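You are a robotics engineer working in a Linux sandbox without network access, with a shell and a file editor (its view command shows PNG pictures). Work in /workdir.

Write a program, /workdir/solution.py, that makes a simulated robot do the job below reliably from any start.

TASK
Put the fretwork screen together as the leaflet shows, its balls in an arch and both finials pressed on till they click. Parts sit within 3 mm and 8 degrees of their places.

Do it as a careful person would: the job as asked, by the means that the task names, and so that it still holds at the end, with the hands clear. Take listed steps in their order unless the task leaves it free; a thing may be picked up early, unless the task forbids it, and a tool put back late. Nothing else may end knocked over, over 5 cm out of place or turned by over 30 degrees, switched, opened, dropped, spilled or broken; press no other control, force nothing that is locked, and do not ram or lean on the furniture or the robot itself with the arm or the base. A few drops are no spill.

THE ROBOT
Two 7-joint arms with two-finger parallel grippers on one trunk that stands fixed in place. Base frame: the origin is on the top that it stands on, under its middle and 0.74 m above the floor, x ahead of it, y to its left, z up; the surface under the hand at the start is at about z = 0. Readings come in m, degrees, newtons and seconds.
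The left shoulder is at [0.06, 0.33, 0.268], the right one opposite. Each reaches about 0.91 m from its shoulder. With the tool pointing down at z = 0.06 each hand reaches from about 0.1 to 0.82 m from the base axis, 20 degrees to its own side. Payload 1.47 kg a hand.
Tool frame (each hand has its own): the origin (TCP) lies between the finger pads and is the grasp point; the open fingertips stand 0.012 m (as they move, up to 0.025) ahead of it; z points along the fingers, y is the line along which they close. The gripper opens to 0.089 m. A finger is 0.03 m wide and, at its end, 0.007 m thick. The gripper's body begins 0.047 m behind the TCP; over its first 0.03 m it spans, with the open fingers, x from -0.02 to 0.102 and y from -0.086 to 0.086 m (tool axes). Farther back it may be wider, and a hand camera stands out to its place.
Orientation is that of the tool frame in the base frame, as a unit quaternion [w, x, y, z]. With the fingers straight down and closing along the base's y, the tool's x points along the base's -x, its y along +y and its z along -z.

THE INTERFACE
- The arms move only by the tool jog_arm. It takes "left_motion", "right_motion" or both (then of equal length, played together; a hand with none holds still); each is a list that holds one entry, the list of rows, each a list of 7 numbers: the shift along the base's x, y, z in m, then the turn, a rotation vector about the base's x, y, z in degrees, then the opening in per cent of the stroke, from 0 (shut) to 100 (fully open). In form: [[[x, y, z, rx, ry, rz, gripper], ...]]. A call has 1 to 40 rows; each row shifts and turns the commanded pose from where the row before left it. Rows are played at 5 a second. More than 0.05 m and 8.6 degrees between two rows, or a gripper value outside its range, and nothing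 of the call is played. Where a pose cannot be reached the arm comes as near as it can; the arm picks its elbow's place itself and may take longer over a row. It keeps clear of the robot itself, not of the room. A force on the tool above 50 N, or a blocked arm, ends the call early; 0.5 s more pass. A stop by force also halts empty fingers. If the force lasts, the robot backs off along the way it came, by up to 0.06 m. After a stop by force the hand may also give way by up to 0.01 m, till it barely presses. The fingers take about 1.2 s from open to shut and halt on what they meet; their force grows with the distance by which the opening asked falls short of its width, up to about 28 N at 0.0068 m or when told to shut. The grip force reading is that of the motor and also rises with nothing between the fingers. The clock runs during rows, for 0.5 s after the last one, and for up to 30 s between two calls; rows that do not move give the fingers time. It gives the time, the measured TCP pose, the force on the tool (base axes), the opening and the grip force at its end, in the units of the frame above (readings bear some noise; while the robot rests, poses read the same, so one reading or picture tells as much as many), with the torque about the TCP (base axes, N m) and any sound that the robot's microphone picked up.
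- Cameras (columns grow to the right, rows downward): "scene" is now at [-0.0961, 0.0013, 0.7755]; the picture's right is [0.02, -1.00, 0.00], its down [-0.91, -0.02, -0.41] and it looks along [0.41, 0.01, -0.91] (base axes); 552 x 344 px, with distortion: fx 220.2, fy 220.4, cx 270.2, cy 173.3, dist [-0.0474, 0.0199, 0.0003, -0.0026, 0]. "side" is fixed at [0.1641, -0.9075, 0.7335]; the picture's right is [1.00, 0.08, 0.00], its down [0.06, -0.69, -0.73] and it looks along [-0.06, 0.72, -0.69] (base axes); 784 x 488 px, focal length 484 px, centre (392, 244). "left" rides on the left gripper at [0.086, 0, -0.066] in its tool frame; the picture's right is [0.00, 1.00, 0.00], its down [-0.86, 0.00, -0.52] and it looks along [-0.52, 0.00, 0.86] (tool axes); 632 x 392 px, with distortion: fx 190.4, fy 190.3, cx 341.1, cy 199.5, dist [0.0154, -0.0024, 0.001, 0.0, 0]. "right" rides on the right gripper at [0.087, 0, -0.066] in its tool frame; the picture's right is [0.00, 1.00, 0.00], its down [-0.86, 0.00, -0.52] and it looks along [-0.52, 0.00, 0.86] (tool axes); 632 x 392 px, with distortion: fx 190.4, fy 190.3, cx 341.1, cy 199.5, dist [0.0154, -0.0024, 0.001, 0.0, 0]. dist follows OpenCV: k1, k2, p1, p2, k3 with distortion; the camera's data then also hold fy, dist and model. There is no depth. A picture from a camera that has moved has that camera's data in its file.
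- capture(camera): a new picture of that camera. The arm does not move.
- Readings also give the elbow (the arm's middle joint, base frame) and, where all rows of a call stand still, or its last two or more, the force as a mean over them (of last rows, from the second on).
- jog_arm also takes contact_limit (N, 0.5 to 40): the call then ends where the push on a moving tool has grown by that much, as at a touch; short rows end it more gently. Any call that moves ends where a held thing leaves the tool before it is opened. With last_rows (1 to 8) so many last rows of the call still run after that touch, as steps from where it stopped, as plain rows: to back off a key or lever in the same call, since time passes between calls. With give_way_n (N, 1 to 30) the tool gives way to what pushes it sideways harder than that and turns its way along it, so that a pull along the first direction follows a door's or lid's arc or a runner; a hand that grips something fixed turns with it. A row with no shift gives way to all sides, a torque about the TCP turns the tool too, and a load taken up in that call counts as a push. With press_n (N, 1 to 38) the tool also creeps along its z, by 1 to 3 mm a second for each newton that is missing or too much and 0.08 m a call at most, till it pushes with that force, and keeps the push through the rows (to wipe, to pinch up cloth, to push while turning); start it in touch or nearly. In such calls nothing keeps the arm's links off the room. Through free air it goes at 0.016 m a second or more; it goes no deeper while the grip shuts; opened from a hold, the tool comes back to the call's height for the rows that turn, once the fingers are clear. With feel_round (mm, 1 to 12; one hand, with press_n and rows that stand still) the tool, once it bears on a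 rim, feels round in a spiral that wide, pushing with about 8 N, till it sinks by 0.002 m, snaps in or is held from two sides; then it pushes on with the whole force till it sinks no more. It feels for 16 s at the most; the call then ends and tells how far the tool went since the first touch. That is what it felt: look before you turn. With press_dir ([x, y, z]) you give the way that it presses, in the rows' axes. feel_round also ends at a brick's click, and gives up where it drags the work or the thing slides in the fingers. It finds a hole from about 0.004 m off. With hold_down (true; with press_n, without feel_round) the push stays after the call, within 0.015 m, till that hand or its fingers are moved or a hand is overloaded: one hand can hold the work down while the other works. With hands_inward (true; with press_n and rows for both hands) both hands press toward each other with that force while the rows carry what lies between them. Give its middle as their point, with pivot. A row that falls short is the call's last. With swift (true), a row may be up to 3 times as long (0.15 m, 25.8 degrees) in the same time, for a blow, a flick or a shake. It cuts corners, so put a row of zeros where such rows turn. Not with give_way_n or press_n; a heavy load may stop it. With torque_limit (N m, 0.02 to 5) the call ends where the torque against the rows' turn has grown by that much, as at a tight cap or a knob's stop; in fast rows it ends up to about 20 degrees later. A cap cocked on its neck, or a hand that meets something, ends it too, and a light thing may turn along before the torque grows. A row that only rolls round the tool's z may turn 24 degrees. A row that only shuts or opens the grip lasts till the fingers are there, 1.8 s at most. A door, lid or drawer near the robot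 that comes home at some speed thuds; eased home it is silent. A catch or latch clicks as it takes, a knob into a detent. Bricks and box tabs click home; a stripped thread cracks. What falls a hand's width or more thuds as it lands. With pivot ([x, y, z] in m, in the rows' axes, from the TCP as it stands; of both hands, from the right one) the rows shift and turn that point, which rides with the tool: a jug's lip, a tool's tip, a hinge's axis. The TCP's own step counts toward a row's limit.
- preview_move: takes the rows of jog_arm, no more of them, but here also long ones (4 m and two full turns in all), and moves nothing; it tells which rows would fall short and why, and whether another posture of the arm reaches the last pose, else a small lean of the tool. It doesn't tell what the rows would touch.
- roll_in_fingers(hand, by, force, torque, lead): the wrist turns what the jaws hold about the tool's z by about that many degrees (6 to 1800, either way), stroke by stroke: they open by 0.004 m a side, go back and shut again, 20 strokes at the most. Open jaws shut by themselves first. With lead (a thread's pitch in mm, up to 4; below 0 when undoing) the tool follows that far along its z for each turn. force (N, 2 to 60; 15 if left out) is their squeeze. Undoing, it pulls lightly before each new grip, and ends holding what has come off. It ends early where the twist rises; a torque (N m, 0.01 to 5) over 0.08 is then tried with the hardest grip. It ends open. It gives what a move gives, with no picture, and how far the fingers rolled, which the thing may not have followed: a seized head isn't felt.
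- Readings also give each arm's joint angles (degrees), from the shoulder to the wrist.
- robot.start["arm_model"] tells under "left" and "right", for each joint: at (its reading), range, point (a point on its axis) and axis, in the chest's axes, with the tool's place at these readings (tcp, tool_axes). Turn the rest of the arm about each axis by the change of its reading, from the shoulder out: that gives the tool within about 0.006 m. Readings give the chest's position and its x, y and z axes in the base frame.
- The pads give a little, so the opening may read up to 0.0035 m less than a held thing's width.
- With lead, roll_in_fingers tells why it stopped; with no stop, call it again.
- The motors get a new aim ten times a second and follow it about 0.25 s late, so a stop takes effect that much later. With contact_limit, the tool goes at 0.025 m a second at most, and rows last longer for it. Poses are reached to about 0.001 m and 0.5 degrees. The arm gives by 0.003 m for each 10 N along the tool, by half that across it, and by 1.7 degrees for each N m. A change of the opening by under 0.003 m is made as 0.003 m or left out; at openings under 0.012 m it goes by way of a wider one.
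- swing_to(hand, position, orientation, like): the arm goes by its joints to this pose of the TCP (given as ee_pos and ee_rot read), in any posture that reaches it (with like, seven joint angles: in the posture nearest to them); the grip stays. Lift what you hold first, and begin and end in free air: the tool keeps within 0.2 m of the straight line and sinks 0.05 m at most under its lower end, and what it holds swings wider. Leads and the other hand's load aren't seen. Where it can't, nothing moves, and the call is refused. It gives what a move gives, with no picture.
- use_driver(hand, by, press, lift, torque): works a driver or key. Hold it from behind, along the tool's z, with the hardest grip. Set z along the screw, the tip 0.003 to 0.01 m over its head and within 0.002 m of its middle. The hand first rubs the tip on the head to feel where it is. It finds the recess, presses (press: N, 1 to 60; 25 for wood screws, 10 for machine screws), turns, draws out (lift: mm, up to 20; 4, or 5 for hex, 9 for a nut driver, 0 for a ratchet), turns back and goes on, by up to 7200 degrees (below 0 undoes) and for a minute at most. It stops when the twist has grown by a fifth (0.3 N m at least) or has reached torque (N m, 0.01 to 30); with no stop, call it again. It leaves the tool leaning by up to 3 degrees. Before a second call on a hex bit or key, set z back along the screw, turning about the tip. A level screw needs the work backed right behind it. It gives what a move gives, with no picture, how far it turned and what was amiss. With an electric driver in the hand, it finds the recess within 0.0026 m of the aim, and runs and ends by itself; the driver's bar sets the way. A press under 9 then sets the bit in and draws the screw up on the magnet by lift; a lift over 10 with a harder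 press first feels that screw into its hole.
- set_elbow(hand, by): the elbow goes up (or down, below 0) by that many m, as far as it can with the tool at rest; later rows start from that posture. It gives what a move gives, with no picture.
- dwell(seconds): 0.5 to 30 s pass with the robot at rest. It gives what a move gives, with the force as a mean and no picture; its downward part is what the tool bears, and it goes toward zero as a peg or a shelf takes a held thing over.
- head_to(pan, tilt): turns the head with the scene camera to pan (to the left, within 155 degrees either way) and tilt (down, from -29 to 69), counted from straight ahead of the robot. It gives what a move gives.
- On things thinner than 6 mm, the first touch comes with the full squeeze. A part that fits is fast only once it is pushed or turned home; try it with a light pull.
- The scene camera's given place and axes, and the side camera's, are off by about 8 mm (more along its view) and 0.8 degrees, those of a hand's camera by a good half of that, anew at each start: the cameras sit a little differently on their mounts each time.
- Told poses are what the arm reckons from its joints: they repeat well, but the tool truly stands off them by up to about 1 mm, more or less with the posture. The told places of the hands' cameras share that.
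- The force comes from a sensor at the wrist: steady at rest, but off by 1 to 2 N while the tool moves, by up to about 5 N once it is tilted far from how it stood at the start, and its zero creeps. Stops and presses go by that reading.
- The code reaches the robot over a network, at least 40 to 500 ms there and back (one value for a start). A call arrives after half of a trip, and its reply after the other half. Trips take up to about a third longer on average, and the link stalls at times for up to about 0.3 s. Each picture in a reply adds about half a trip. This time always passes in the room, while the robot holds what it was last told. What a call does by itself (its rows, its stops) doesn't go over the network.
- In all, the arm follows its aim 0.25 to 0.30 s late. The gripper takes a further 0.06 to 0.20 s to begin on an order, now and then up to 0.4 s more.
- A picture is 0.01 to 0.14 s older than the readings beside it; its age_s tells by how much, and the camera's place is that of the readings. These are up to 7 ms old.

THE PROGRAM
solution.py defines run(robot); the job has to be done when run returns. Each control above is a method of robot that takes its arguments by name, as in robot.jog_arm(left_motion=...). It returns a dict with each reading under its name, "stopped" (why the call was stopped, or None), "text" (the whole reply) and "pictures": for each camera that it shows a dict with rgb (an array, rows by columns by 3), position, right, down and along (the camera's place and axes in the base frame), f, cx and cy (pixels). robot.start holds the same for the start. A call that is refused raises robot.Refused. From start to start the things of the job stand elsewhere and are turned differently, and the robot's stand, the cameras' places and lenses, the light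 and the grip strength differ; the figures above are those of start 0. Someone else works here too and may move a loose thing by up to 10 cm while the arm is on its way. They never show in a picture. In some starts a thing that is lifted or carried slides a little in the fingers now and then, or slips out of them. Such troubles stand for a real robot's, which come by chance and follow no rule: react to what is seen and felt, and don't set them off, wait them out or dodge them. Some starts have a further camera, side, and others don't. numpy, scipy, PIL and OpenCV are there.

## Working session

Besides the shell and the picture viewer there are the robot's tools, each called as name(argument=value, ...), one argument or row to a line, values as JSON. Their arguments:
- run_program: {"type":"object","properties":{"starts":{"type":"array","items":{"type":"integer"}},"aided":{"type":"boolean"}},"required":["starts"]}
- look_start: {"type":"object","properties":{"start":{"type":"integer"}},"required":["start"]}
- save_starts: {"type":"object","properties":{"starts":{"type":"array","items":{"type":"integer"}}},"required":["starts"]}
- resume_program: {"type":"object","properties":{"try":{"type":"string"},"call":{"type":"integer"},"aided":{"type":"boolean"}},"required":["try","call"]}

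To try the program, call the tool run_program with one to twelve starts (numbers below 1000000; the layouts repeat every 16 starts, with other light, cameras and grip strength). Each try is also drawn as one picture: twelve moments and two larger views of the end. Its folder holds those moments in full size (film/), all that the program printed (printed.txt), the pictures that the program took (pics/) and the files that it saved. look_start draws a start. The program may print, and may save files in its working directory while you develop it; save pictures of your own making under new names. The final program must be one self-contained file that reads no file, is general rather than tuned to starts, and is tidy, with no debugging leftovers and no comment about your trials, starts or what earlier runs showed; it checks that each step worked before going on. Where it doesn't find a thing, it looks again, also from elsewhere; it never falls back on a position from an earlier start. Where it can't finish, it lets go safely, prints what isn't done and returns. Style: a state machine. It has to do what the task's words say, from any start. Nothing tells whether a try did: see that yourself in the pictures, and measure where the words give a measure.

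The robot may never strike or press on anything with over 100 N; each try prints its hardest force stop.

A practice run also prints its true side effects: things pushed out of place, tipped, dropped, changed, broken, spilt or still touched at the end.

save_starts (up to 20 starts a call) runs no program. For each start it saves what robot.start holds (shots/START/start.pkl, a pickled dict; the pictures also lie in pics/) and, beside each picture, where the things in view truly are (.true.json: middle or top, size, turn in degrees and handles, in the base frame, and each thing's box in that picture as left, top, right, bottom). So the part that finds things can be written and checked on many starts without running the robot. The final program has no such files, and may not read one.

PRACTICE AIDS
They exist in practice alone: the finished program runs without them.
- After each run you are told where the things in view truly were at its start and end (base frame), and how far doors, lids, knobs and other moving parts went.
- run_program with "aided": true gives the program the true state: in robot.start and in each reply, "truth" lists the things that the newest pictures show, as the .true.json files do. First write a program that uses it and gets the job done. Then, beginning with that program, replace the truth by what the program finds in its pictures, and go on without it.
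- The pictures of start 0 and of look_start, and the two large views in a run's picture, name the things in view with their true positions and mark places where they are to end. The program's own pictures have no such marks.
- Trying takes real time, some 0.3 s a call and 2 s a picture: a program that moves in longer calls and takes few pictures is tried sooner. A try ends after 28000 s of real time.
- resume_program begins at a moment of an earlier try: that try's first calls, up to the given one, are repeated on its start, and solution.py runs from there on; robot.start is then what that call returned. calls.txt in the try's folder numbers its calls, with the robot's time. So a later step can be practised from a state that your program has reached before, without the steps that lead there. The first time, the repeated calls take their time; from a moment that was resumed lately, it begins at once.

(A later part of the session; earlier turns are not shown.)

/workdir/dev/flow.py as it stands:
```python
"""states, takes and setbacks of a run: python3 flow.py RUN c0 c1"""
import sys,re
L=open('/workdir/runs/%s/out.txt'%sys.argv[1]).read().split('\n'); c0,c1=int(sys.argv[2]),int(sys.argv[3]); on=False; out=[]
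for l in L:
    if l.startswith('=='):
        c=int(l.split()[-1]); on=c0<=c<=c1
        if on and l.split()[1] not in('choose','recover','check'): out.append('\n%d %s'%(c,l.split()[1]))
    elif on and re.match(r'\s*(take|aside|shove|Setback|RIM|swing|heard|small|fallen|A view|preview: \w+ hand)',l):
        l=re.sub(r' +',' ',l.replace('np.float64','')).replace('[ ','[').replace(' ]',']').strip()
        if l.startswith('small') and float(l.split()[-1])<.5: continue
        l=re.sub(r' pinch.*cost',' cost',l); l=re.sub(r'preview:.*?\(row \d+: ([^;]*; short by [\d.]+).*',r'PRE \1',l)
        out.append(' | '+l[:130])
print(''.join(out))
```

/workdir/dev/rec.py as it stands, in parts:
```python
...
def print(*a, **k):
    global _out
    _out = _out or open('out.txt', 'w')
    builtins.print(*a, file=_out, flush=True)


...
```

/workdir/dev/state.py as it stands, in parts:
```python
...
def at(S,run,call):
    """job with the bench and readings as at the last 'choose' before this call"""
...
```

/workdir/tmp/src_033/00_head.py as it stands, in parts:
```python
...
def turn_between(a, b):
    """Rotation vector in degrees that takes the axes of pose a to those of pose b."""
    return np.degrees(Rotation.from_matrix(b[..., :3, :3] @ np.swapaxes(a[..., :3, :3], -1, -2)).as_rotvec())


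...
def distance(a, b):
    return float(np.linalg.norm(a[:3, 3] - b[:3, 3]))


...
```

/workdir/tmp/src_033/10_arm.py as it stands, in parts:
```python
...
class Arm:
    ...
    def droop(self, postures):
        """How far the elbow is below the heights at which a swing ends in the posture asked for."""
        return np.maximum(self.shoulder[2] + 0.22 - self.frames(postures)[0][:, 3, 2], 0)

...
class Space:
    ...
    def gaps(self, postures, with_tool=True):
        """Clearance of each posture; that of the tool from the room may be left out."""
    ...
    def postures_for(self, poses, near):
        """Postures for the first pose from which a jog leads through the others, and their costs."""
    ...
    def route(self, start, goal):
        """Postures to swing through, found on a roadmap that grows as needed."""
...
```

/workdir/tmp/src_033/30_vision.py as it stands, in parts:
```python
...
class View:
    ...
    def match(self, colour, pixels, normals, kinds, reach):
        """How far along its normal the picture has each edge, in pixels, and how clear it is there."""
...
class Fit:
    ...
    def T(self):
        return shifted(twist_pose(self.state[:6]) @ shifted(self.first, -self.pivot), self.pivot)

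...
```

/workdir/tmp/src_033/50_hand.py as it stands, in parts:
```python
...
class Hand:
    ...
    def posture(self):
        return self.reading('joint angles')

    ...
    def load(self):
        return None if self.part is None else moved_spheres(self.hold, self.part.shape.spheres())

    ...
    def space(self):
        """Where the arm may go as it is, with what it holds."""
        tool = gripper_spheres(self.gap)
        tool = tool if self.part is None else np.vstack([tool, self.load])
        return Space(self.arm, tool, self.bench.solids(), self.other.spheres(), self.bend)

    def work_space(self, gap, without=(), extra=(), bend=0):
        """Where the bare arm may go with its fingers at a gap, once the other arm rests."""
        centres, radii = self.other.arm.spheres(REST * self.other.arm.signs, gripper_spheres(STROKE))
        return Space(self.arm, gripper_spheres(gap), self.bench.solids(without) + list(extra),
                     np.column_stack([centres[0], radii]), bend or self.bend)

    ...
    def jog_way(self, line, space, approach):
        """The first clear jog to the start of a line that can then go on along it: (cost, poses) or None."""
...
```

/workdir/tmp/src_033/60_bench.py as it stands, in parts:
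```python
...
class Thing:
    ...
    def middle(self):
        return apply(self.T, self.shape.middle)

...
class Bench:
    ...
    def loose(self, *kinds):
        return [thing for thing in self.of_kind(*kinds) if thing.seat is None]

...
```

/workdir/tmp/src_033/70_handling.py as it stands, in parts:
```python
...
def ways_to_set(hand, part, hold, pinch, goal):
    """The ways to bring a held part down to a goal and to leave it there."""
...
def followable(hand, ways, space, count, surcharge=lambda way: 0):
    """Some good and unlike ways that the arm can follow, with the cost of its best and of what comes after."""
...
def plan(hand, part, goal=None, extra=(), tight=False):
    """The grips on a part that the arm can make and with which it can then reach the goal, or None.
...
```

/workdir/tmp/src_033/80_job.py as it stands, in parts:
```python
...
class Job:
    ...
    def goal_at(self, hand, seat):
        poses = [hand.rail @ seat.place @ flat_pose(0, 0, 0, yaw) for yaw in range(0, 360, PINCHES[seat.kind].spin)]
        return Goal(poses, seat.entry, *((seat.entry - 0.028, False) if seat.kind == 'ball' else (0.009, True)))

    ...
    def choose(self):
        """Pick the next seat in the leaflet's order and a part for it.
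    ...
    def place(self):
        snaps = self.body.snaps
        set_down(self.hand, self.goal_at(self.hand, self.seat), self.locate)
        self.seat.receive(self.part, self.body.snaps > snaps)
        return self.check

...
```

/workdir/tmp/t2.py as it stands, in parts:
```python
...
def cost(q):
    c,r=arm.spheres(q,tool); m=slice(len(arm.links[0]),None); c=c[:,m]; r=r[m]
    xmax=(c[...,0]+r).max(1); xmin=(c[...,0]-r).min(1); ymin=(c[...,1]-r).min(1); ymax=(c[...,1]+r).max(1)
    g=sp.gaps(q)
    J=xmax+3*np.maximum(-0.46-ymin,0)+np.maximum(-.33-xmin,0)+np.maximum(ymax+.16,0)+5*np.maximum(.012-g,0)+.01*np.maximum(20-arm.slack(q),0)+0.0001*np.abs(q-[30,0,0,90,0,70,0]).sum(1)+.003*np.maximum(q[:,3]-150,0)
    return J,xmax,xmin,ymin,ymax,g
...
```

View /workdir/runs/033_start72/film.png

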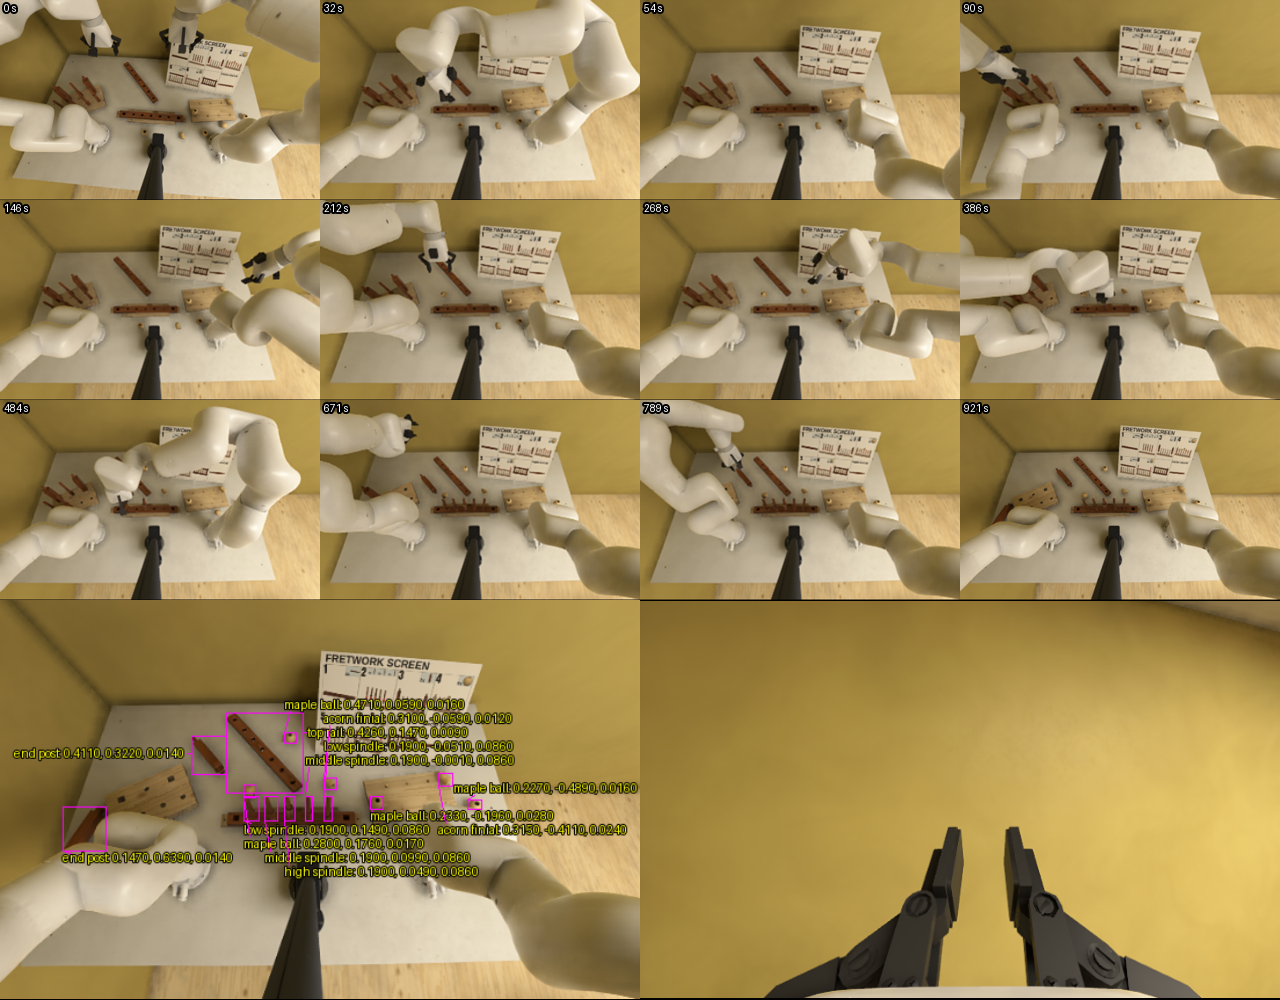

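```bash
cd /workdir; sed -n 270,303p runs/033_start72/out.txt | cut -c1-230; cat dev/state.py; cat dev/whyroute.py; sed -n 215,334p src/60_bench.py
```

```text
   touch: short 0.0024 force [-0.5 -0.9  0. ]
   lowered: short 0.0004 lateral [0.3 0.6] force [-0.5 -0.9  0. ]
   hold post q0.74  q0.74 n76 gap 0.0281 moved [-0.  0. -0.] turned [ 0.  -0.1 -0. ]
   miss [0.3 0.6 0.9]
== choose None clock 789.1 cpu 128 call 448
== search None clock 789.1 cpu 128 call 448
   review block [0.25  0.463 0.013] q0.83
   review top rail [0.425 0.148 0.009] q0.73
   review ball [0.278 0.176 0.018] q0.80
   upright post [0.2626 0.5375] [np.float64(0.23), np.float64(0.2), np.float64(0.21), np.float64(0.52)] 72
== choose None clock 807.8 cpu 129 call 462
== fetch None clock 807.8 cpu 129 call 462
   take post left lean 0 pinch (0.012, 0.16) at [0.004 0.    0.016] cost 96 opening 0.034 z [-0.   -0.01 -1.  ] yaw 147 q [-51. -36.   4. 146.   3.  70.  99.]
   sight post q0.33 n66 moved [-2.5  0.6 -0. ] turned [ 0.1 -0.2  0.3]
Setback: the post is no longer where it was
== recover None clock 814.8 cpu 129 call 468
== choose None clock 816.4 cpu 129 call 469
== search None clock 816.4 cpu 129 call 469
   review post [0.25  0.547 0.095] q0.90
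   review block [0.25  0.463 0.013] q0.72
   fallen post [0.43   0.3647 0.0268] 112.7 0.49
   fallen post [0.371  0.341  0.0564] 50.5 0.3
== choose None clock 840.5 cpu 131 call 484
== search None clock 840.5 cpu 131 call 484
   review block [0.25  0.463 0.013] q0.81
   review top rail [0.425 0.148 0.009] q0.76
   review ball [0.278 0.176 0.018] q0.74
   upright post [0.2601 0.5407] [np.float64(0.22), np.float64(0.19), np.float64(0.22), np.float64(0.5)] 31
== choose None clock 859.4 cpu 132 call 496
== fetch None clock 859.4 cpu 132 call 496
   take post left lean 15 pinch (0.012, 0.16) at [-0.004 -0.     0.02 ] cost 147 opening 0.034 z [-0.22  0.12 -0.97] yaw -29 q [-45. -30.  10. 141.  -8.  74. -63.]
   sight post q0.84 n106 moved [-8.9  5.5 -0. ] turned [ 0.2 -0.1 -2.8]
   sight post q0.81 n212 moved [-0.4  0.3 -0.2] turned [ 0.1  0.3 -0.8]
== put_aside None clock 879.3 cpu 133 call 507
from data import *
import os,io,contextlib
def surveyed(S,run,fresh=False):
    """job with the bench as the survey of this run leaves it"""
    d='/workdir/runs/'+run; log=loadlog(d); cache='/workdir/tmp/sv_%s.pkl'%run
    class R(Fake):
        def note(s,*a): pass
    job=S.Job(R(log)); B=job.bench
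    if fresh or not os.path.exists(cache):
        b,head,views,truth=survey_views(S,d); rail=coarse_rail(S,head)
        f=S.Fit(S.SHAPES['bottom rail'],S.plank_poses(views[:4],'red',S.SHAPES['bottom rail'].high,1,near=rail[:3,3],radius=.032)[0][1],views[:4],(8,8,.3,.1,.1,3),.012)
        T=f.T@S.flat_pose(0,0,0,180*(f.T[1,0]<0)); B.put('bottom rail',T); B.put('jig',T); B.edges=[(e,w,0) for e,w in S.table_edges(views)]
        B.put('leaflet',S.leaflet_pose([head])); B.put('leaflet',S.leaflet_pose(views,B.of_kind('leaflet')[0].T[:2,3],(.045,.04),.003))
        with contextlib.redirect_stdout(io.StringIO()): B.review(views)
        pickle.dump(([(t.kind,t.T) for t in B.things],B.edges),open(cache,'wb')); job.views=views
    things,B.edges=pickle.load(open(cache,'rb')); B.things=[S.Thing(*t) for t in things]; B.surveyed=True
    for h in job.body.hands: h.rail=B.rail.T
    return job
def build_up(S,job,step):
    B=job.bench
    for seat in B.seats:
        if seat.step<step:
            p=B.loose(seat.kind)[0]; p.T=B.rail.T@seat.place; p.seat=seat; seat.part=p; seat.home=True
def at(S,run,call):
    """job with the bench and readings as at the last 'choose' before this call"""
    log=loadlog('/workdir/runs/'+run)
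    class R(Fake):
        def note(s,*a): pass
        def preview_move(s,**k): return {'text':''}
    job=S.Job(R(log)); B=job.bench; n=0; note=None; truth={}
    for name,kw,r in log[1:]:
        if name=='note':
            if kw[0]=='correction': job.body.hands[kw[1]=='right'].correction=kw[2]
            if kw[0]=='bench' and sum(k[0] in S.PART_KINDS for k in kw[1])==15: note=kw
            continue
        n+=1
        if n>call: break
        if isinstance(r,dict): job.body.readings.update({k:v for k,v in r.items() if k!='pictures'})
    B.things=[]; B.edges=note[2]; B.surveyed=True
    for kind,T,seat in note[1]:
        t=S.Thing(kind,T); B.things.append(t)
        if seat is not None: t.seat=B.seats[seat]; t.seat.part=t; t.seat.home=True
    for h in job.body.hands: h.rail=B.rail.T
    return job
def views_at(S,run,calls):
    """the hand views of these calls"""
    log=loadlog('/workdir/runs/'+run); b=S.Body(Fake(log),S.Bench()); n=0; out=[]
    for c in ('scene','left','right'): b.view(c,b.robot.start['pictures'][c])
    for name,kw,r in log[1:]:
        if name=='note':
            if kw[0]=='correction': h=b.hands[kw[1]=='right']; h.correction=kw[2]; h.wobble=(.6,.1)
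            continue
        n+=1
        if n>max(calls): break
        if isinstance(r,str): continue
        if name=='capture':
            c=kw['camera']
            if c!='scene' and (n in calls or n<45):
                pic=unpack(r)['pictures'][c]; b.robot.capture=lambda camera,pic=pic:{'pictures':{camera:pic}}; v=b.hands[c=='right'].look(); v.truth=r.get('truth',[])
                if n in calls: out.append(v)
        else: b.readings.update(r)
    return out
from state import *
import sys,time
S=build.load(); np.set_printoptions(linewidth=200,suppress=True)
job=at(S,sys.argv[1],int(sys.argv[2]))
for p in job.bench.loose('top rail',*S.SMALL_PARTS): p.stays_in_reach=True
job.choose(); hand,part,P=job.hand,job.part,job.plan
hand.body.readings[hand.side+'_finger_gap']=P.ways[0].opening
space=hand.space(); approach=hand.work_space(P.ways[0].opening,[part],bend=P.bend)
w=P.ways[0]; ps=approach.postures_for(w.line,hand.posture) or approach.postures_for(w.line,S.REST*hand.arm.signs)
print(len(ps))
for e,q in ps[:2]:
    r=space.retreats(q); print(q.round(),space.gaps(q),hand.arm.droop(q))
    ends=list(zip([hand.posture,q],space.gaps(np.array([hand.posture,q]))))
    for x in r:
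        if np.isfinite(x).all(): print('  ',x.round(),space.gaps(x).round(4),hand.arm.droop(x).round(3),hand.arm.slack(x).round(),space.swing_is_clear(x,q,ends),space.swing_is_clear(hand.posture,x,ends))

    def is_sure(self, thing, views):
        """Whether a find needs no closer look; with three close views it may be a little less plain."""
        ranges = [np.linalg.norm(view.eye - thing.middle) for view in witnesses(views, thing.middle + 0.005 * Z, self.screens(), 3)]
        return len(ranges) > 1 and ranges[0] < 0.5 and thing.quality > CONVINCING - 0.1 * (len(ranges) == 3 and ranges[2] < 0.32)

    def find_fallen(self, views):
        """Look for wanted long parts that lie or lean somewhere; returns the places of doubtful ones."""
        floors = [Solid(edge @ pose(X * 2), (4, 8, 0.002)) for edge, wall, _ in self.edges if not wall] + [slab((-4, -4, -0.002), (-0.15, 4, 0))]
        known = [solid for thing in self.things if thing.shape.colour == 'red' for solid in thing.shape.solids(thing.T, 0.004)]
        length = max(SHAPES[kind].length for kind in self.wanted(*LONG_PARTS))
        points = self.ground(step=0.004)[:, None] + np.outer(np.r_[0.005:0.03:0.005, 0.03:min(0.7 * length, 0.2):0.008], Z)
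        points = stray_red(views, points.reshape(-1, 3), known + floors, self.screens())
        found = [self.fallen_part(ends, witnesses(views, np.mean(ends, 0) + 0.01 * Z, self.screens(), 5))
                 for ends in sticks_among(points, length, 4)]
        found.sort(key=lambda thing: -thing.quality)
        for thing in found:  # DEV
            print('   fallen', thing.kind, thing.middle.round(4), round(thing.tilt, 1), round(thing.quality, 2))  # DEV
        if found and self.is_sure(found[0], views):
            self.things.append(found[0])
            return self.find_fallen(views) if self.wanted(*LONG_PARTS) else []
        return [thing.middle for thing in found[:2] if thing.quality > 0.25]

    def fallen_part(self, ends, views):
        """The wanted long part that best explains something red between two ends."""
        things, span, along = [], np.linalg.norm(ends[1] - ends[0]), unit(ends[1] - ends[0])
        for kind in sorted(set(self.wanted(*LONG_PARTS))):
            across, lack = unit(np.cross(Z, along)), min(abs(SHAPES[kind].length - span), 0.1)
            turns = ((np.cross(along, across), along), (across, along)) if kind == 'top rail' else ((along, Z), (-along, Z))
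            slides = np.linspace(0, lack, 1 + int(lack / 0.012))
            for axes, slide in itertools.product(turns, slides - slides.mean()):
                thing = Thing(kind, SHAPES[kind].centred(np.mean(ends, 0) + slide * along, *axes))
                thing.T = self.fit(thing, views, 7).T
                fit = self.fit(thing, views)
                things.append(Thing(kind, fit.T, fit.quality))
        return max(things, key=lambda thing: thing.quality)

    def find_small_parts(self, views, spot):
        """Look for the balls and finials that are wanted; returns the places of doubtful ones.

        A ball is doubtful while its bore is not plain, unless it lies at the spot that the views were taken for."""
        screens, places = self.screens(), self.ground(step=0.0025)
        for thing in self.things:
            if thing.kind not in (*FLAT_THINGS, 'peg') and thing.shape.solids(thing.T)[0].low[2] < 0.03:
                places = places[~self.covers(thing, places, 0.008 if thing.kind != 'leaflet' else -0.03)]
        pale = places[colour_map(views, 'pale', places + 0.017 * Z, screens) > 0.2]
        places = places[KDTree(pale).query(places, distance_upper_bound=0.008)[0] < 1]
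        guesses = []
        for kind, axes, height in (('ball', [Z], 0.0165), ('finial', [Z], 0.02), ('finial', unit(ring(18) - 0.1 * Z), 0.0125)):
            if self.wanted(kind):
                scores = sightings(views, SHAPES[kind], axes, places + height * Z, screens)
                guesses += [(kind, places[i] + height * Z, axes[scores[i].argmax()])
                            for i in peaks(places, scores.max(1, initial=0), 0.02, 0.2, 4 + len(self.wanted(*SMALL_PARTS)))]
        found = [self.small_part(kind, middle, axis, witnesses(views, middle, screens, 5)) for kind, middle, axis in guesses]
        doubtful = []
        for thing in sorted(found, key=lambda thing: -thing.quality):
            apart = all(np.linalg.norm(other.middle - thing.middle) > 0.024 for other in self.of_kind(*SMALL_PARTS) + doubtful)
            if apart and thing.quality > 0.3:  # DEV
                print('   small', thing.kind, thing.middle.round(4), round(thing.tilt), round(thing.quality, 2))  # DEV
            if apart and thing.quality > 0.3 and self.wanted(thing.kind):
                plain = (thing.kind != 'ball' or np.linalg.norm(thing.middle[:2] - spot[:2]) < 0.03
                         or bore_evidence(witnesses(views, thing.middle, screens, 5), thing.middle, thing.T[None, :3, 2])[0] > 0.35)
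                (self.things if plain and self.is_sure(thing, views) else doubtful).append(thing)
        return [thing.middle for thing in doubtful[:3]]

    def small_part(self, kind, middle, axis, views):
        """Make the best of a guess at a ball or a finial; a single view counts for little."""
        if kind == 'ball':
            axes = [dome(6)[bore_evidence(views, middle, dome(6)).argmax()]]
        else:
            axes = [axis, axis * [-1, -1, 1]][:1 + (axis[2] < 0.5)]
        things = [Thing(kind, SHAPES[kind].centred(middle, axis)) for axis in axes]
        fit = max((self.fit(thing, views) for thing in things), key=lambda fit: fit.quality)
        return Thing(kind, fit.T, fit.quality * (1 if len(views) > 1 else 0.4))

    def review(self, views, near=(0.3, 0), radius=0.9):
        """Forget what the views no longer bear out round a place, and look for all that is missing there.

        Returns the places that are worth a closer look."""
        for thing in self.loose(*PART_KINDS, 'block', 'board'):
            seen = witnesses(views, thing.middle + 0.003 * Z, self.screens([thing]))
            if np.linalg.norm(thing.middle[:2] - near[:2]) < radius and len(seen) > 1:
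                fit = self.fit(thing, seen)
                print(f'   review {thing.kind} {thing.middle.round(3)} q{fit.quality:.2f}')  # DEV
                if fit.quality < 0.35:
                    self.things.remove(thing)
        if self.wanted(*UPRIGHTS):
            self.find_uprights(views, near, radius)
        if not self.of_kind('block'):
            self.find_block(views)
        for kind in ('top rail', 'block', 'board'):
            if not self.of_kind(kind):
                self.find_plank(kind, views, near, radius)
                if kind == 'board':
                    self.find_pegs(views)
        return ((self.find_fallen(views) if self.wanted(*LONG_PARTS) else [])
                + (self.find_small_parts(views, near) if self.wanted(*SMALL_PARTS) else []))

    def free_places(self, part):
        """Poses in the open, on the bare table, for a part to be laid aside; the best first."""
        places = self.ground(part.middle, 0.5, 0.02)
        for edge, _, _ in self.edges:
            places = places[apply(inverse(edge), places)[:, 0] < -0.12]
        places, room = places[(places[:, 2] == 0) & (places[:, 0] > self.rail.T[0, 3])], 0.05
        places = places[KDTree([part.middle, *self.vacated]).query(places + part.middle[2] * Z)[0] > 0.04]
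        if part.kind == 'top rail':
            lying = [flat_pose(0, 0, 0, yaw_of(thing.T)) for thing in (part, self.rail)]
        elif part.kind in UPRIGHTS:
            level = part.shape.centred(0 * Z, part.T[:3, 2] * [1, 1, 0], part.T[:3, 0])
            lying = [flat_pose(0, 0, 0, yaw) @ level for yaw in range(0, 360, 45)]
        else:
            lying = [shifted(part.T, -part.middle)]
        lying = [shifted(T, -Z * apply(T, part.shape.edges[:, :3])[:, 2].min()) for T in lying]
        poses = np.array([shifted(T, place) for T in lying for place in places])
        spheres = part.shape.spheres()
        centres = spheres[:, :3] @ np.swapaxes(poses[:, :3, :3], 1, 2) + poses[:, None, :3, 3]
        others = room + clearance(centres, spheres[:, 3] + room, self.solids([part])[1:])
        screen = room + clearance(centres, spheres[:, 3] + room, self.finished_screen())
        costs = np.linalg.norm((poses[:, :3, 3] - part.T[:3, 3])[:, :2], axis=1) - 16 * np.minimum(others, 0.05) - 8 * screen
        return poses[peaks(poses[:, :3, 3], np.where(others > 0.012, -costs, -np.inf), 0.05, -np.inf, 12)]
```

```bash
cd /workdir/dev; cat > whyset.py <<'E'
"""python3 whyset.py RUN CHOOSE_CALL HELD_CALL : why the carry to the seat fails"""
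from state import *
import sys
S=build.load(); np.set_printoptions(linewidth=200,suppress=True)
job=at(S,sys.argv[1],int(sys.argv[2]))
for p in job.bench.loose('top rail',*S.SMALL_PARTS): p.stays_in_reach=True
print(job.choose().__name__, job.part.kind, job.part.middle.round(3), job.hand.side, job.seat and job.seat.place[:3,3], 'bend',job.plan.bend)
hand,part=job.hand,job.part
later=at(S,sys.argv[1],int(sys.argv[3])); job.body.readings.update(later.body.readings)
w=min(job.plan.ways,key=lambda w:np.linalg.norm(S.turn_between(w.line[1],hand.T))+1000*S.distance(w.line[2],hand.T))
hand.part,hand.hold,hand.pinch=part,w.hold,w.pinch; job.bench.things.remove(part)
print('q',hand.posture.round(),'hold',w.hold[:3,2:].T.round(3))
goal=job.goal_at(hand,job.seat); approach=hand.work_space(hand.pinch.width); space=hand.space()
ways=S.followable(hand,S.ways_to_set(hand,part,hand.hold,hand.pinch,goal),approach,9)[0]
print('start gap',space.gaps(hand.posture).round(4),len(ways))
for w in ways:
    jog=hand.jog_way(w.line,space,approach); ps=(approach.postures_for(w.line,hand.posture) or approach.postures_for(w.line,S.REST*hand.arm.signs))[:3]
    print(round(w.cost),w.line[1][:3,3].round(3),w.line[1][:3,2].round(2),'jog',jog and round(jog[0]))
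    for e,q in ps: print('    ',round(e),q.round().astype(int).tolist(),space.gaps(q)[0].round(4),hand.arm.droop(q).round(3),space.route(hand.posture,q) is not None)
E
python3 whyset.py 033_start72 380 391; python3 whyset.py 033_start72 420 431
```

```text
fetch post [0.363 0.286 0.013] left [-0.155  0.     0.007] bend -1
q [ -34.   23.   46.  125.  155.  -41. -110.] hold [[ 1.     0.    -0.   ]
 [-0.13   0.     0.014]]
start gap [0.0289] 1
31 [ 0.174 -0.105  0.137] [ 1.   -0.01  0.  ] jog None
     744 [-28, -84, 107, 94, 165, -61, -70] 0.0252 [0.203] False
     806 [152, 84, -73, 94, 165, -61, -70] 0.0252 [0.203] False
fetch post [0.41  0.279 0.014] left [-0.155  0.     0.007] bend -1
q [-26.  31.  40. 114. 151. -47.  72.] hold [[-1.     0.    -0.   ]
 [ 0.13   0.     0.014]]
start gap [0.0277] 1
0 [ 0.174 -0.105  0.137] [ 1.   -0.01  0.  ] jog None
     809 [152, 84, -73, 94, 165, -61, 110] 0.0252 [0.203] False
```

```bash
cd /workdir/dev; cat > costs2.py <<'E'
from state import *
import re,glob,collections
S=build.load(); np.set_printoptions(linewidth=200,suppress=True)
job=at(S,'033_start72',380)
costs=collections.defaultdict(list); big=[]; dr=collections.defaultdict(list)
for f in sorted(glob.glob('/workdir/runs/03[0-3]_*/out.txt')):
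    L=open(f).read().split('\n'); side=None
    for i,l in enumerate(L):
        m=re.match(r'\s+take (.*) (left|right) lean (\d+).* cost (\d+).* q \[(.*)\]',l)
        if m:
            side=m[2]; costs[m[1]].append(int(m[4])); q=np.array(m[5].split(),float); dr['take'].append(job.body.hands[side=='right'].arm.droop(q)[0])
            if int(m[4])>350:
                nxt=[x for x in L[i+1:i+30]]; k=next((j for j,x in enumerate(nxt) if x.startswith('== choose')),30)
                big.append((f.split('/')[-2],m[1],m[3],m[4],[x.split()[1] for x in nxt[:k] if x.startswith('==')][:3],[x[9:40] for x in nxt[:k] if x.startswith('Setback')][:1]))
        m=re.match(r'\s+set (.*) cost.* q \[(.*)\]',l)
        if m: dr[m[1]].append(job.body.hands[side=='right'].arm.droop(np.array(m[2].split(),float))[0])
for k,v in costs.items(): print(k,len(v),np.percentile(v,[10,50,80,90,97,100]).round())
for k,v in dr.items(): print('droop',k,len(v),np.sort(v)[-8:].round(3))
for b in big: print(*b)
E
python3 costs2.py; sed -n '/def droop/,/^$/p' ../src/10_arm.py
```

```text
ball 222 [170. 228. 257. 280. 347. 467.]
finial 104 [146. 240. 286. 316. 421. 484.]
high spindle 46 [ 47.  48.  51.  64. 258. 429.]
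low spindle 89 [ 47.  51. 132. 133. 158. 394.]
middle spindle 90 [ 48.  66. 121. 150. 197. 392.]
post 92 [ 60. 130. 139. 141. 278. 665.]
top rail 71 [ 27.  50.  65.  78. 106. 186.]
droop take 714 [0.112 0.115 0.116 0.126 0.126 0.214 0.259 0.27 ]
droop ball 209 [0.057 0.068 0.073 0.076 0.079 0.081 0.083 0.16 ]
droop finial 104 [0.082 0.087 0.088 0.097 0.1   0.102 0.137 0.151]
droop high spindle 40 [0.    0.    0.    0.005 0.005 0.01  0.024 0.065]
droop low spindle 95 [0.006 0.01  0.013 0.022 0.034 0.036 0.039 0.121]
droop middle spindle 89 [0.013 0.018 0.049 0.049 0.115 0.12  0.124 0.124]
droop post 85 [0.044 0.045 0.045 0.045 0.045 0.045 0.045 0.068]
droop top rail 64 [0.037 0.037 0.061 0.067 0.08  0.084 0.095 0.13 ]
030_start42 ball 15 433 ['place', 'check'] []
030_start47 ball 30 443 ['place', 'check'] []
030_start47 finial 90 395 ['place', 'check', 'press'] []
031_start53 finial 90 389 ['put_aside'] []
031_start54 finial 90 484 ['place', 'check', 'press'] []
032_start62 ball 42 382 ['put_aside'] []
032_start63 finial 90 427 ['place', 'check', 'press'] []
032_start64 ball 30 467 ['place', 'check'] []
033_start69 finial 90 383 ['put_aside', 'recover'] ['the finial has left the fingers']
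033_start70 low spindle 90 394 ['place', 'check'] []
033_start70 finial 90 480 ['place', 'check', 'press'] []
033_start71 middle spindle 90 392 ['place', 'recover', 'place'] ['the left hand cannot get there']
033_start72 post 90 551 ['place', 'recover', 'place'] ['the left hand cannot get there']
033_start72 post 90 665 ['place', 'recover', 'place'] ['the left hand cannot get there']
033_start74 finial 120 424 ['put_aside'] []
033_start74 high spindle 90 429 ['place', 'recover', 'place'] ['the left hand cannot get there']
033_start74 high spindle 90 363 ['place', 'check'] []
033_start74 ball 75 436 ['place', 'check'] []
    def droop(self, postures):
        """How far the elbow is below the heights at which a swing ends in the posture asked for."""
        return np.maximum(self.shoulder[2] + 0.22 - self.frames(postures)[0][:, 3, 2], 0)
```

```bash
cd /workdir/dev; python3 flow.py 033_start71 330 1100 | cut -c1-210 | grep -v "^[0-9]* place$" | head -90;  grep -n "LETGO" ../runs/033_start71/out.txt
```

```text
338 place | Setback: the middle spindle has left the fingers
343 search | fallen middle spindle [0.3756 0.259 0.0048] 90.9 0.72 | fallen middle spindle [0.3699 0.2586 0.0124] 91.1 0.69
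356 fetch | take ball left lean 15 cost 98 opening 0.057 z [-0.09 0.24 -0.97] yaw 121 q [-52. -22. 85. 143. 16. 52. 139.]
367 put_aside | aside ball [0.355 0.184 0.] -> [0.31 0.3 0.] | Setback: the ball has left the fingers
373 search | small ball [0.282 0.2474 0.0154] 1 0.93
385 fetch | take top rail left lean 0 cost 0 opening 0.058 z [0. 0. -1.] yaw 97 q [-89. -37. 85. 144. 50. 52. 56.]
396 put_aside | aside top rail [0.431 0.359 -0.] -> [0.49 0.36 0.]
407 search
419 free | Setback: there is no room to grip the middle spindle
420 search | fallen middle spindle [0.3765 0.2546 0.009] 90.0 0.81
430 fetch | take middle spindle left lean 90 cost 392 opening 0.034 z [0. 0. -1.] yaw 64 q [-47. -42. 73. 154. 52. 55. 48.]
441 place | swing refused [-94. 43. -110. 176. -23. 90. -44.] | swing refused [-96. 48. -105. 177. -19. 88. -49.] | Setback: the left hand cannot get there
448 place | swing refused [-94. 43. -110. 176. -23. 90. -44.] | swing refused [-96. 48. -105. 177. -19. 88. -49.] | Setback: the left hand cannot get there
452 place | swing refused [-95. 45. -108. 177. -21. 89. -46.] | swing refused [-96. 48. -105. 177. -19. 88. -49.] | Setback: the left hand cannot get there
456 put_aside | aside middle spindle [0.411 0.325 0.009] -> [0.415 0.326 0.01]
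468 search | fallen middle spindle [0.3909 0.4001 0.0089] 89.9 0.78
480 fetch | take middle spindle left lean 90 cost 256 opening 0.034 z [-0. 0. -1.] yaw 109 q [-94. -39. 76. 151. 50. 52. 51.]
490 place | RIM | RIM | RIM
540 fetch | take post left lean 0 cost 59 opening 0.050 z [0. 0. -1.] yaw 69 q [-48. -62. 12. 164. 11. 77. 24.]
562 fetch | take post left lean 15 cost 125 opening 0.050 z [-0.24 0.1 -0.97] yaw -23 q [-13. -19. -22. 138. -21. 69. -47.]
585 fetch | take ball left lean 15 cost 167 opening 0.057 z [-0.13 0.24 -0.96] yaw 120 q [-40. -52. 74. 156. 43. 67. 113.]
610 fetch | swing refused [-34. -45. 62. 167. 72. 48. -78.] | take ball right lean 0 cost 214 opening 0.057 z [0.01 0.01 -1.] yaw -150 q [-43. -36. 69. 155. 47. 49. 137.]
635 fetch | take ball right lean 15 cost 208 opening 0.057 z [-0.25 -0.06 -0.97] yaw -165 q [-63. -34. 77. 148. 35. 63. 150.]
658 fetch | take ball right lean 15 cost 264 opening 0.057 z [-0.05 -0.25 -0.97] yaw -105 q [-25. -52. 56. 168. 32. 60. 101.]
681 fetch | take ball right lean 15 cost 238 opening 0.057 z [-0.24 0.01 -0.97] yaw -180 q [-29. -26. 18. 164. 7. 54. 162.] | Setback: the ball is no longer where it was
688 search | small ball [0.2203 -0.4302 0.016] 2 0.88
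701 fetch | take ball right lean 15 cost 240 opening 0.057 z [-0.16 0.19 -0.97] yaw 135 q [16. -47. -59. 164. -36. 66. -141.]
725 fetch | take top rail left lean 0 cost 59 opening 0.058 z [0. 0. -1.] yaw -83 q [98. -30. -101. 133. -41. 48. -57.]
736 place | Setback: the top rail has left the fingers
741 search | fallen top rail [0.4444 0.3563 0.0161] 89.1 0.67 | fallen top rail [0.4551 0.2692 -0.0043] 80.4 0.55 | fallen top rail [0.4395 0.3364 0.041] 83.6 0.46
754 free | Setback: there is no room to grip the top rail
755 search | fallen top rail [0.4454 0.3346 0.0176] 89.0 0.69 | fallen top rail [0.4543 0.3238 -0.0034] 80.0 0.54 | fallen top rail [0.442 0.3312 0.0331] 84.9 0.46
765 free | Setback: there is no room to grip the top rail
766 search | fallen top rail [0.44 0.3256 0.0409] 83.5 0.47 | fallen top rail [0.4444 0.3588 0.017] 89.2 0.45
776 free | Setback: there is no room to grip the top rail
777 search | fallen top rail [0.4451 0.3343 0.0174] 89.6 0.71 | fallen top rail [0.4428 0.4356 0.0169] 89.9 0.46 | fallen top rail [0.4461 0.3363 0.0251] 76.9 0.45
787 free | Setback: there is no room to grip the top rail
788 search | fallen top rail [0.4451 0.3382 0.0155] 89.1 0.75 | fallen top rail [0.4378 0.3413 0.0378] 86.6 0.43 | fallen top rail [0.4498 0.3882 0.0097] 78.1 0.33
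798 free | Setback: there is no room to grip the top rail
799 search | fallen top rail [0.4513 0.3369 0.0061] 77.9 0.69 | fallen top rail [0.4446 0.3582 0.0158] 88.9 0.69 | fallen top rail [0.4453 0.3344 0.0173] 88.7 0.69
809 free | Setback: there is no room to grip the top rail
810 search | fallen top rail [0.4465 0.237 0.0155] 89.3 0.68 | fallen top rail [0.4466 0.3541 0.0175] 82.2 0.62 | fallen top rail [0.4421 0.3333 0.0343] 83.4 0.46
820 free | shove top rail left cost 273 from [0.446 0.237 0.015] by [-0.079 0.043 0.] z [0. 0. -1.]
827 search | fallen top rail [0.3984 0.3446 0.0173] 89.6 0.8 | fallen top rail [0.3983 0.3447 0.018] 89.3 0.8 | fallen top rail [0.3984 0.3447 0.0173] 89.3 0.8
839 free | Setback: there is no room to grip the top rail
840 search | fallen top rail [0.3981 0.3446 0.0181] 90.0 0.78 | fallen top rail [0.3981 0.3445 0.0173] 90.0 0.77 | fallen top rail [0.3981 0.3445 0.0174] 89.9 0.77
851 free | Setback: there is no room to grip the top rail
852 search | fallen top rail [0.3982 0.3445 0.017] 89.9 0.77 | fallen top rail [0.3982 0.3445 0.0171] 89.9 0.77
863 free | Setback: there is no room to grip the top rail
864 search | fallen top rail [0.3982 0.3444 0.0175] 89.8 0.77 | fallen top rail [0.3982 0.3444 0.0173] 89.8 0.77
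875 free | Setback: there is no room to grip the top rail
876 search | fallen top rail [0.3979 0.3443 0.0173] 89.9 0.75 | fallen top rail [0.3979 0.3441 0.0174] 89.9 0.75
887 free | Setback: there is no room to grip the top rail
888 search | fallen top rail [0.3982 0.3448 0.0179] 89.9 0.77 | fallen top rail [0.3981 0.3444 0.0173] 90.0 0.76 | fallen top rail [0.3811 0.2937 0.0163] 89.9 0.64
899 free | Setback: there is no room to grip the top rail
900 search | fallen top rail [0.3979 0.3435 0.0178] 89.8 0.76 | fallen top rail [0.3981 0.3442 0.0173] 89.8 0.76 | fallen top rail [0.4236 0.4124 0.0083] 87.9 0.41
911 free | Setback: there is no room to grip the top rail
912 search | fallen top rail [0.3982 0.3446 0.0176] 89.8 0.77 | fallen top rail [0.4012 0.3531 0.0165] 89.9 0.58
923 free | Setback: there is no room to grip the top rail
923 finish
83:   LETGO finial [0.278 0.064 0.038]
96:   LETGO high spindle [0.214 0.367 0.053]
129:   LETGO low spindle [0.233 0.262 0.071]
194:   LETGO middle spindle [0.23  0.29  0.072]
214:   LETGO ball [0.337 0.231 0.026]
482:   LETGO top rail [0.445 0.335 0.059]
```

```bash
cd /workdir; grep -B7 -A9 "fingers closed to 0.0000 m on the ball" runs/033_start69/out.txt runs/033_start73/out.txt -h | cut -c1-200; grep -B6 -A8 "in the way of the finial" runs/033_start69/out.txt | cut -c1-220; grep -c "fingers closed to" runs/0[23]*/out.txt | grep -v ":0"; sed -n 1,25p dev/crop.py
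```

```text
== choose ('ball', 0.0) clock 735.0 cpu 117 call 453
== fetch ('ball', 0.05) clock 735.0 cpu 118 call 453
   take ball right lean 15 pinch (0.035, 0.016) at [0.    0.    0.014] cost 201 opening 0.057 z [-0.05 -0.24 -0.97] yaw -105 q [ 54. -37. -62. 158. -56.  60. 142.]
   sight ball q0.98 n78 moved [-1.6 -1.6 -0.3] turned [0.5 0.5 0.3]
   bore off 0 best 0.84 expected 0.84
   sight ball q0.49 n157 moved [-0.   0.  -0.1] turned [ 1.3 -0.6  0.2]
   bore off 0 best 0.46 expected 0.46
Setback: the fingers closed to 0.0000 m on the ball
== recover ('ball', 0.05) clock 753.6 cpu 119 call 463
== choose ('ball', 0.05) clock 758.0 cpu 119 call 465
== search ('ball', 0.05) clock 758.0 cpu 119 call 465
   review board [ 0.231 -0.511  0.006] q0.77
   review ball [ 0.343 -0.481  0.016] q0.93
   review finial [ 0.276 -0.612  0.024] q0.67
   small ball [ 0.3482 -0.3461  0.0161] 2 0.89
== choose ('ball', 0.05) clock 772.5 cpu 123 call 477
== fetch ('ball', 0.05) clock 772.5 cpu 124 call 477
--
== choose ('ball', 0.0) clock 784.5 cpu 112 call 437
== fetch ('ball', 0.05) clock 784.5 cpu 113 call 437
   take ball right lean 15 pinch (0.035, 0.016) at [0.    0.    0.014] cost 186 opening 0.057 z [-0.21 -0.12 -0.97] yaw -150 q [-36.  -8.  16. 150. -11.  47. 138.]
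   sight ball q0.98 n78 moved [-0.5 -0.4 -0.2] turned [ 1.2  0.6 -0.2]
   bore off 0 best 0.82 expected 0.82
   sight ball q0.48 n159 moved [-0.  0.  0.] turned [ 1.8 -0.5 -0.2]
   bore off 0 best 0.46 expected 0.46
Setback: the fingers closed to 0.0000 m on the ball
== recover ('ball', 0.05) clock 802.2 cpu 113 call 447
== choose ('ball', 0.05) clock 807.1 cpu 113 call 449
== search ('ball', 0.05) clock 807.1 cpu 113 call 449
   review board [ 0.23  -0.46   0.006] q0.94
   review ball [ 0.336 -0.562  0.016] q0.91
   review finial [ 0.318 -0.316  0.011] q0.73
   review ball [ 0.12  -0.575  0.016] q0.86
   review ball [ 0.198 -0.577  0.028] q0.85
   review finial [ 0.22  -0.642  0.012] q0.79
   check finial q0.97 n61 off [0.2 1.2 0.2]
== choose ('finial', 0.155) clock 1035.9 cpu 139 call 636
== fetch ('finial', -0.155) clock 1035.9 cpu 139 call 636
   take finial right lean 75 pinch (0.026, 0.018) at [0.    0.    0.019] cost 246 opening 0.048 z [ 0.02 -0.05 -1.  ] yaw 114 q [  28.  -27.  -87.  144.  -42.   43. -142.]
   sight finial q0.68 n61 moved [-1.5  2.2 -0.3] turned [2.8 0.3 1.8]
   stopped: stopped in row 16 (right hand): the force on the tool changed by as much as was asked; the commanded pose now lies on the row's line, as far along as the tool got [ 0.2698 -0.6651  0.0356] [-0.5  1.3  1.9]
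Setback: something is in the way of the finial
== recover ('finial', -0.155) clock 1047.3 cpu 139 call 643
== choose ('finial', -0.155) clock 1049.6 cpu 139 call 644
== search ('finial', -0.155) clock 1049.6 cpu 139 call 644
   review board [ 0.231 -0.511  0.006] q0.82
   small finial [ 0.271  -0.6704  0.0119] 98 0.88
   small finial [ 0.1924 -0.3517  0.0132] 99 0.32
== choose ('finial', -0.155) clock 1066.7 cpu 145 call 655
== fetch ('finial', -0.155) clock 1066.7 cpu 146 call 655
runs/022_start0/out.txt:2
runs/029_start13/out.txt:1
runs/033_start69/out.txt:1
runs/033_start73/out.txt:1
"""crops round a point with the fitted outline: python3 crop.py RUN c0 c1 kind x y z"""
from state import *
S=build.load()
run,c0,c1,kind=sys.argv[1],int(sys.argv[2]),int(sys.argv[3]),sys.argv[4]; p=np.array(list(map(float,sys.argv[5:8])))
vs=views_at(S,run,range(c0,c1+1)); ims=[]
for v in vs:
    px,ok=v.project(p[None])
    if not ok[0]: continue
    u,w=px[0].astype(int); im=np.pad(v.rgb[...,::-1],((40,40),(40,40),(0,0)))[w:w+80,u:u+80]
    ims.append(cv2.resize(im,(400,400),interpolation=cv2.INTER_CUBIC))
cv2.imwrite('/workdir/tmp/o.png',mont(ims,min(4,len(ims))))
```

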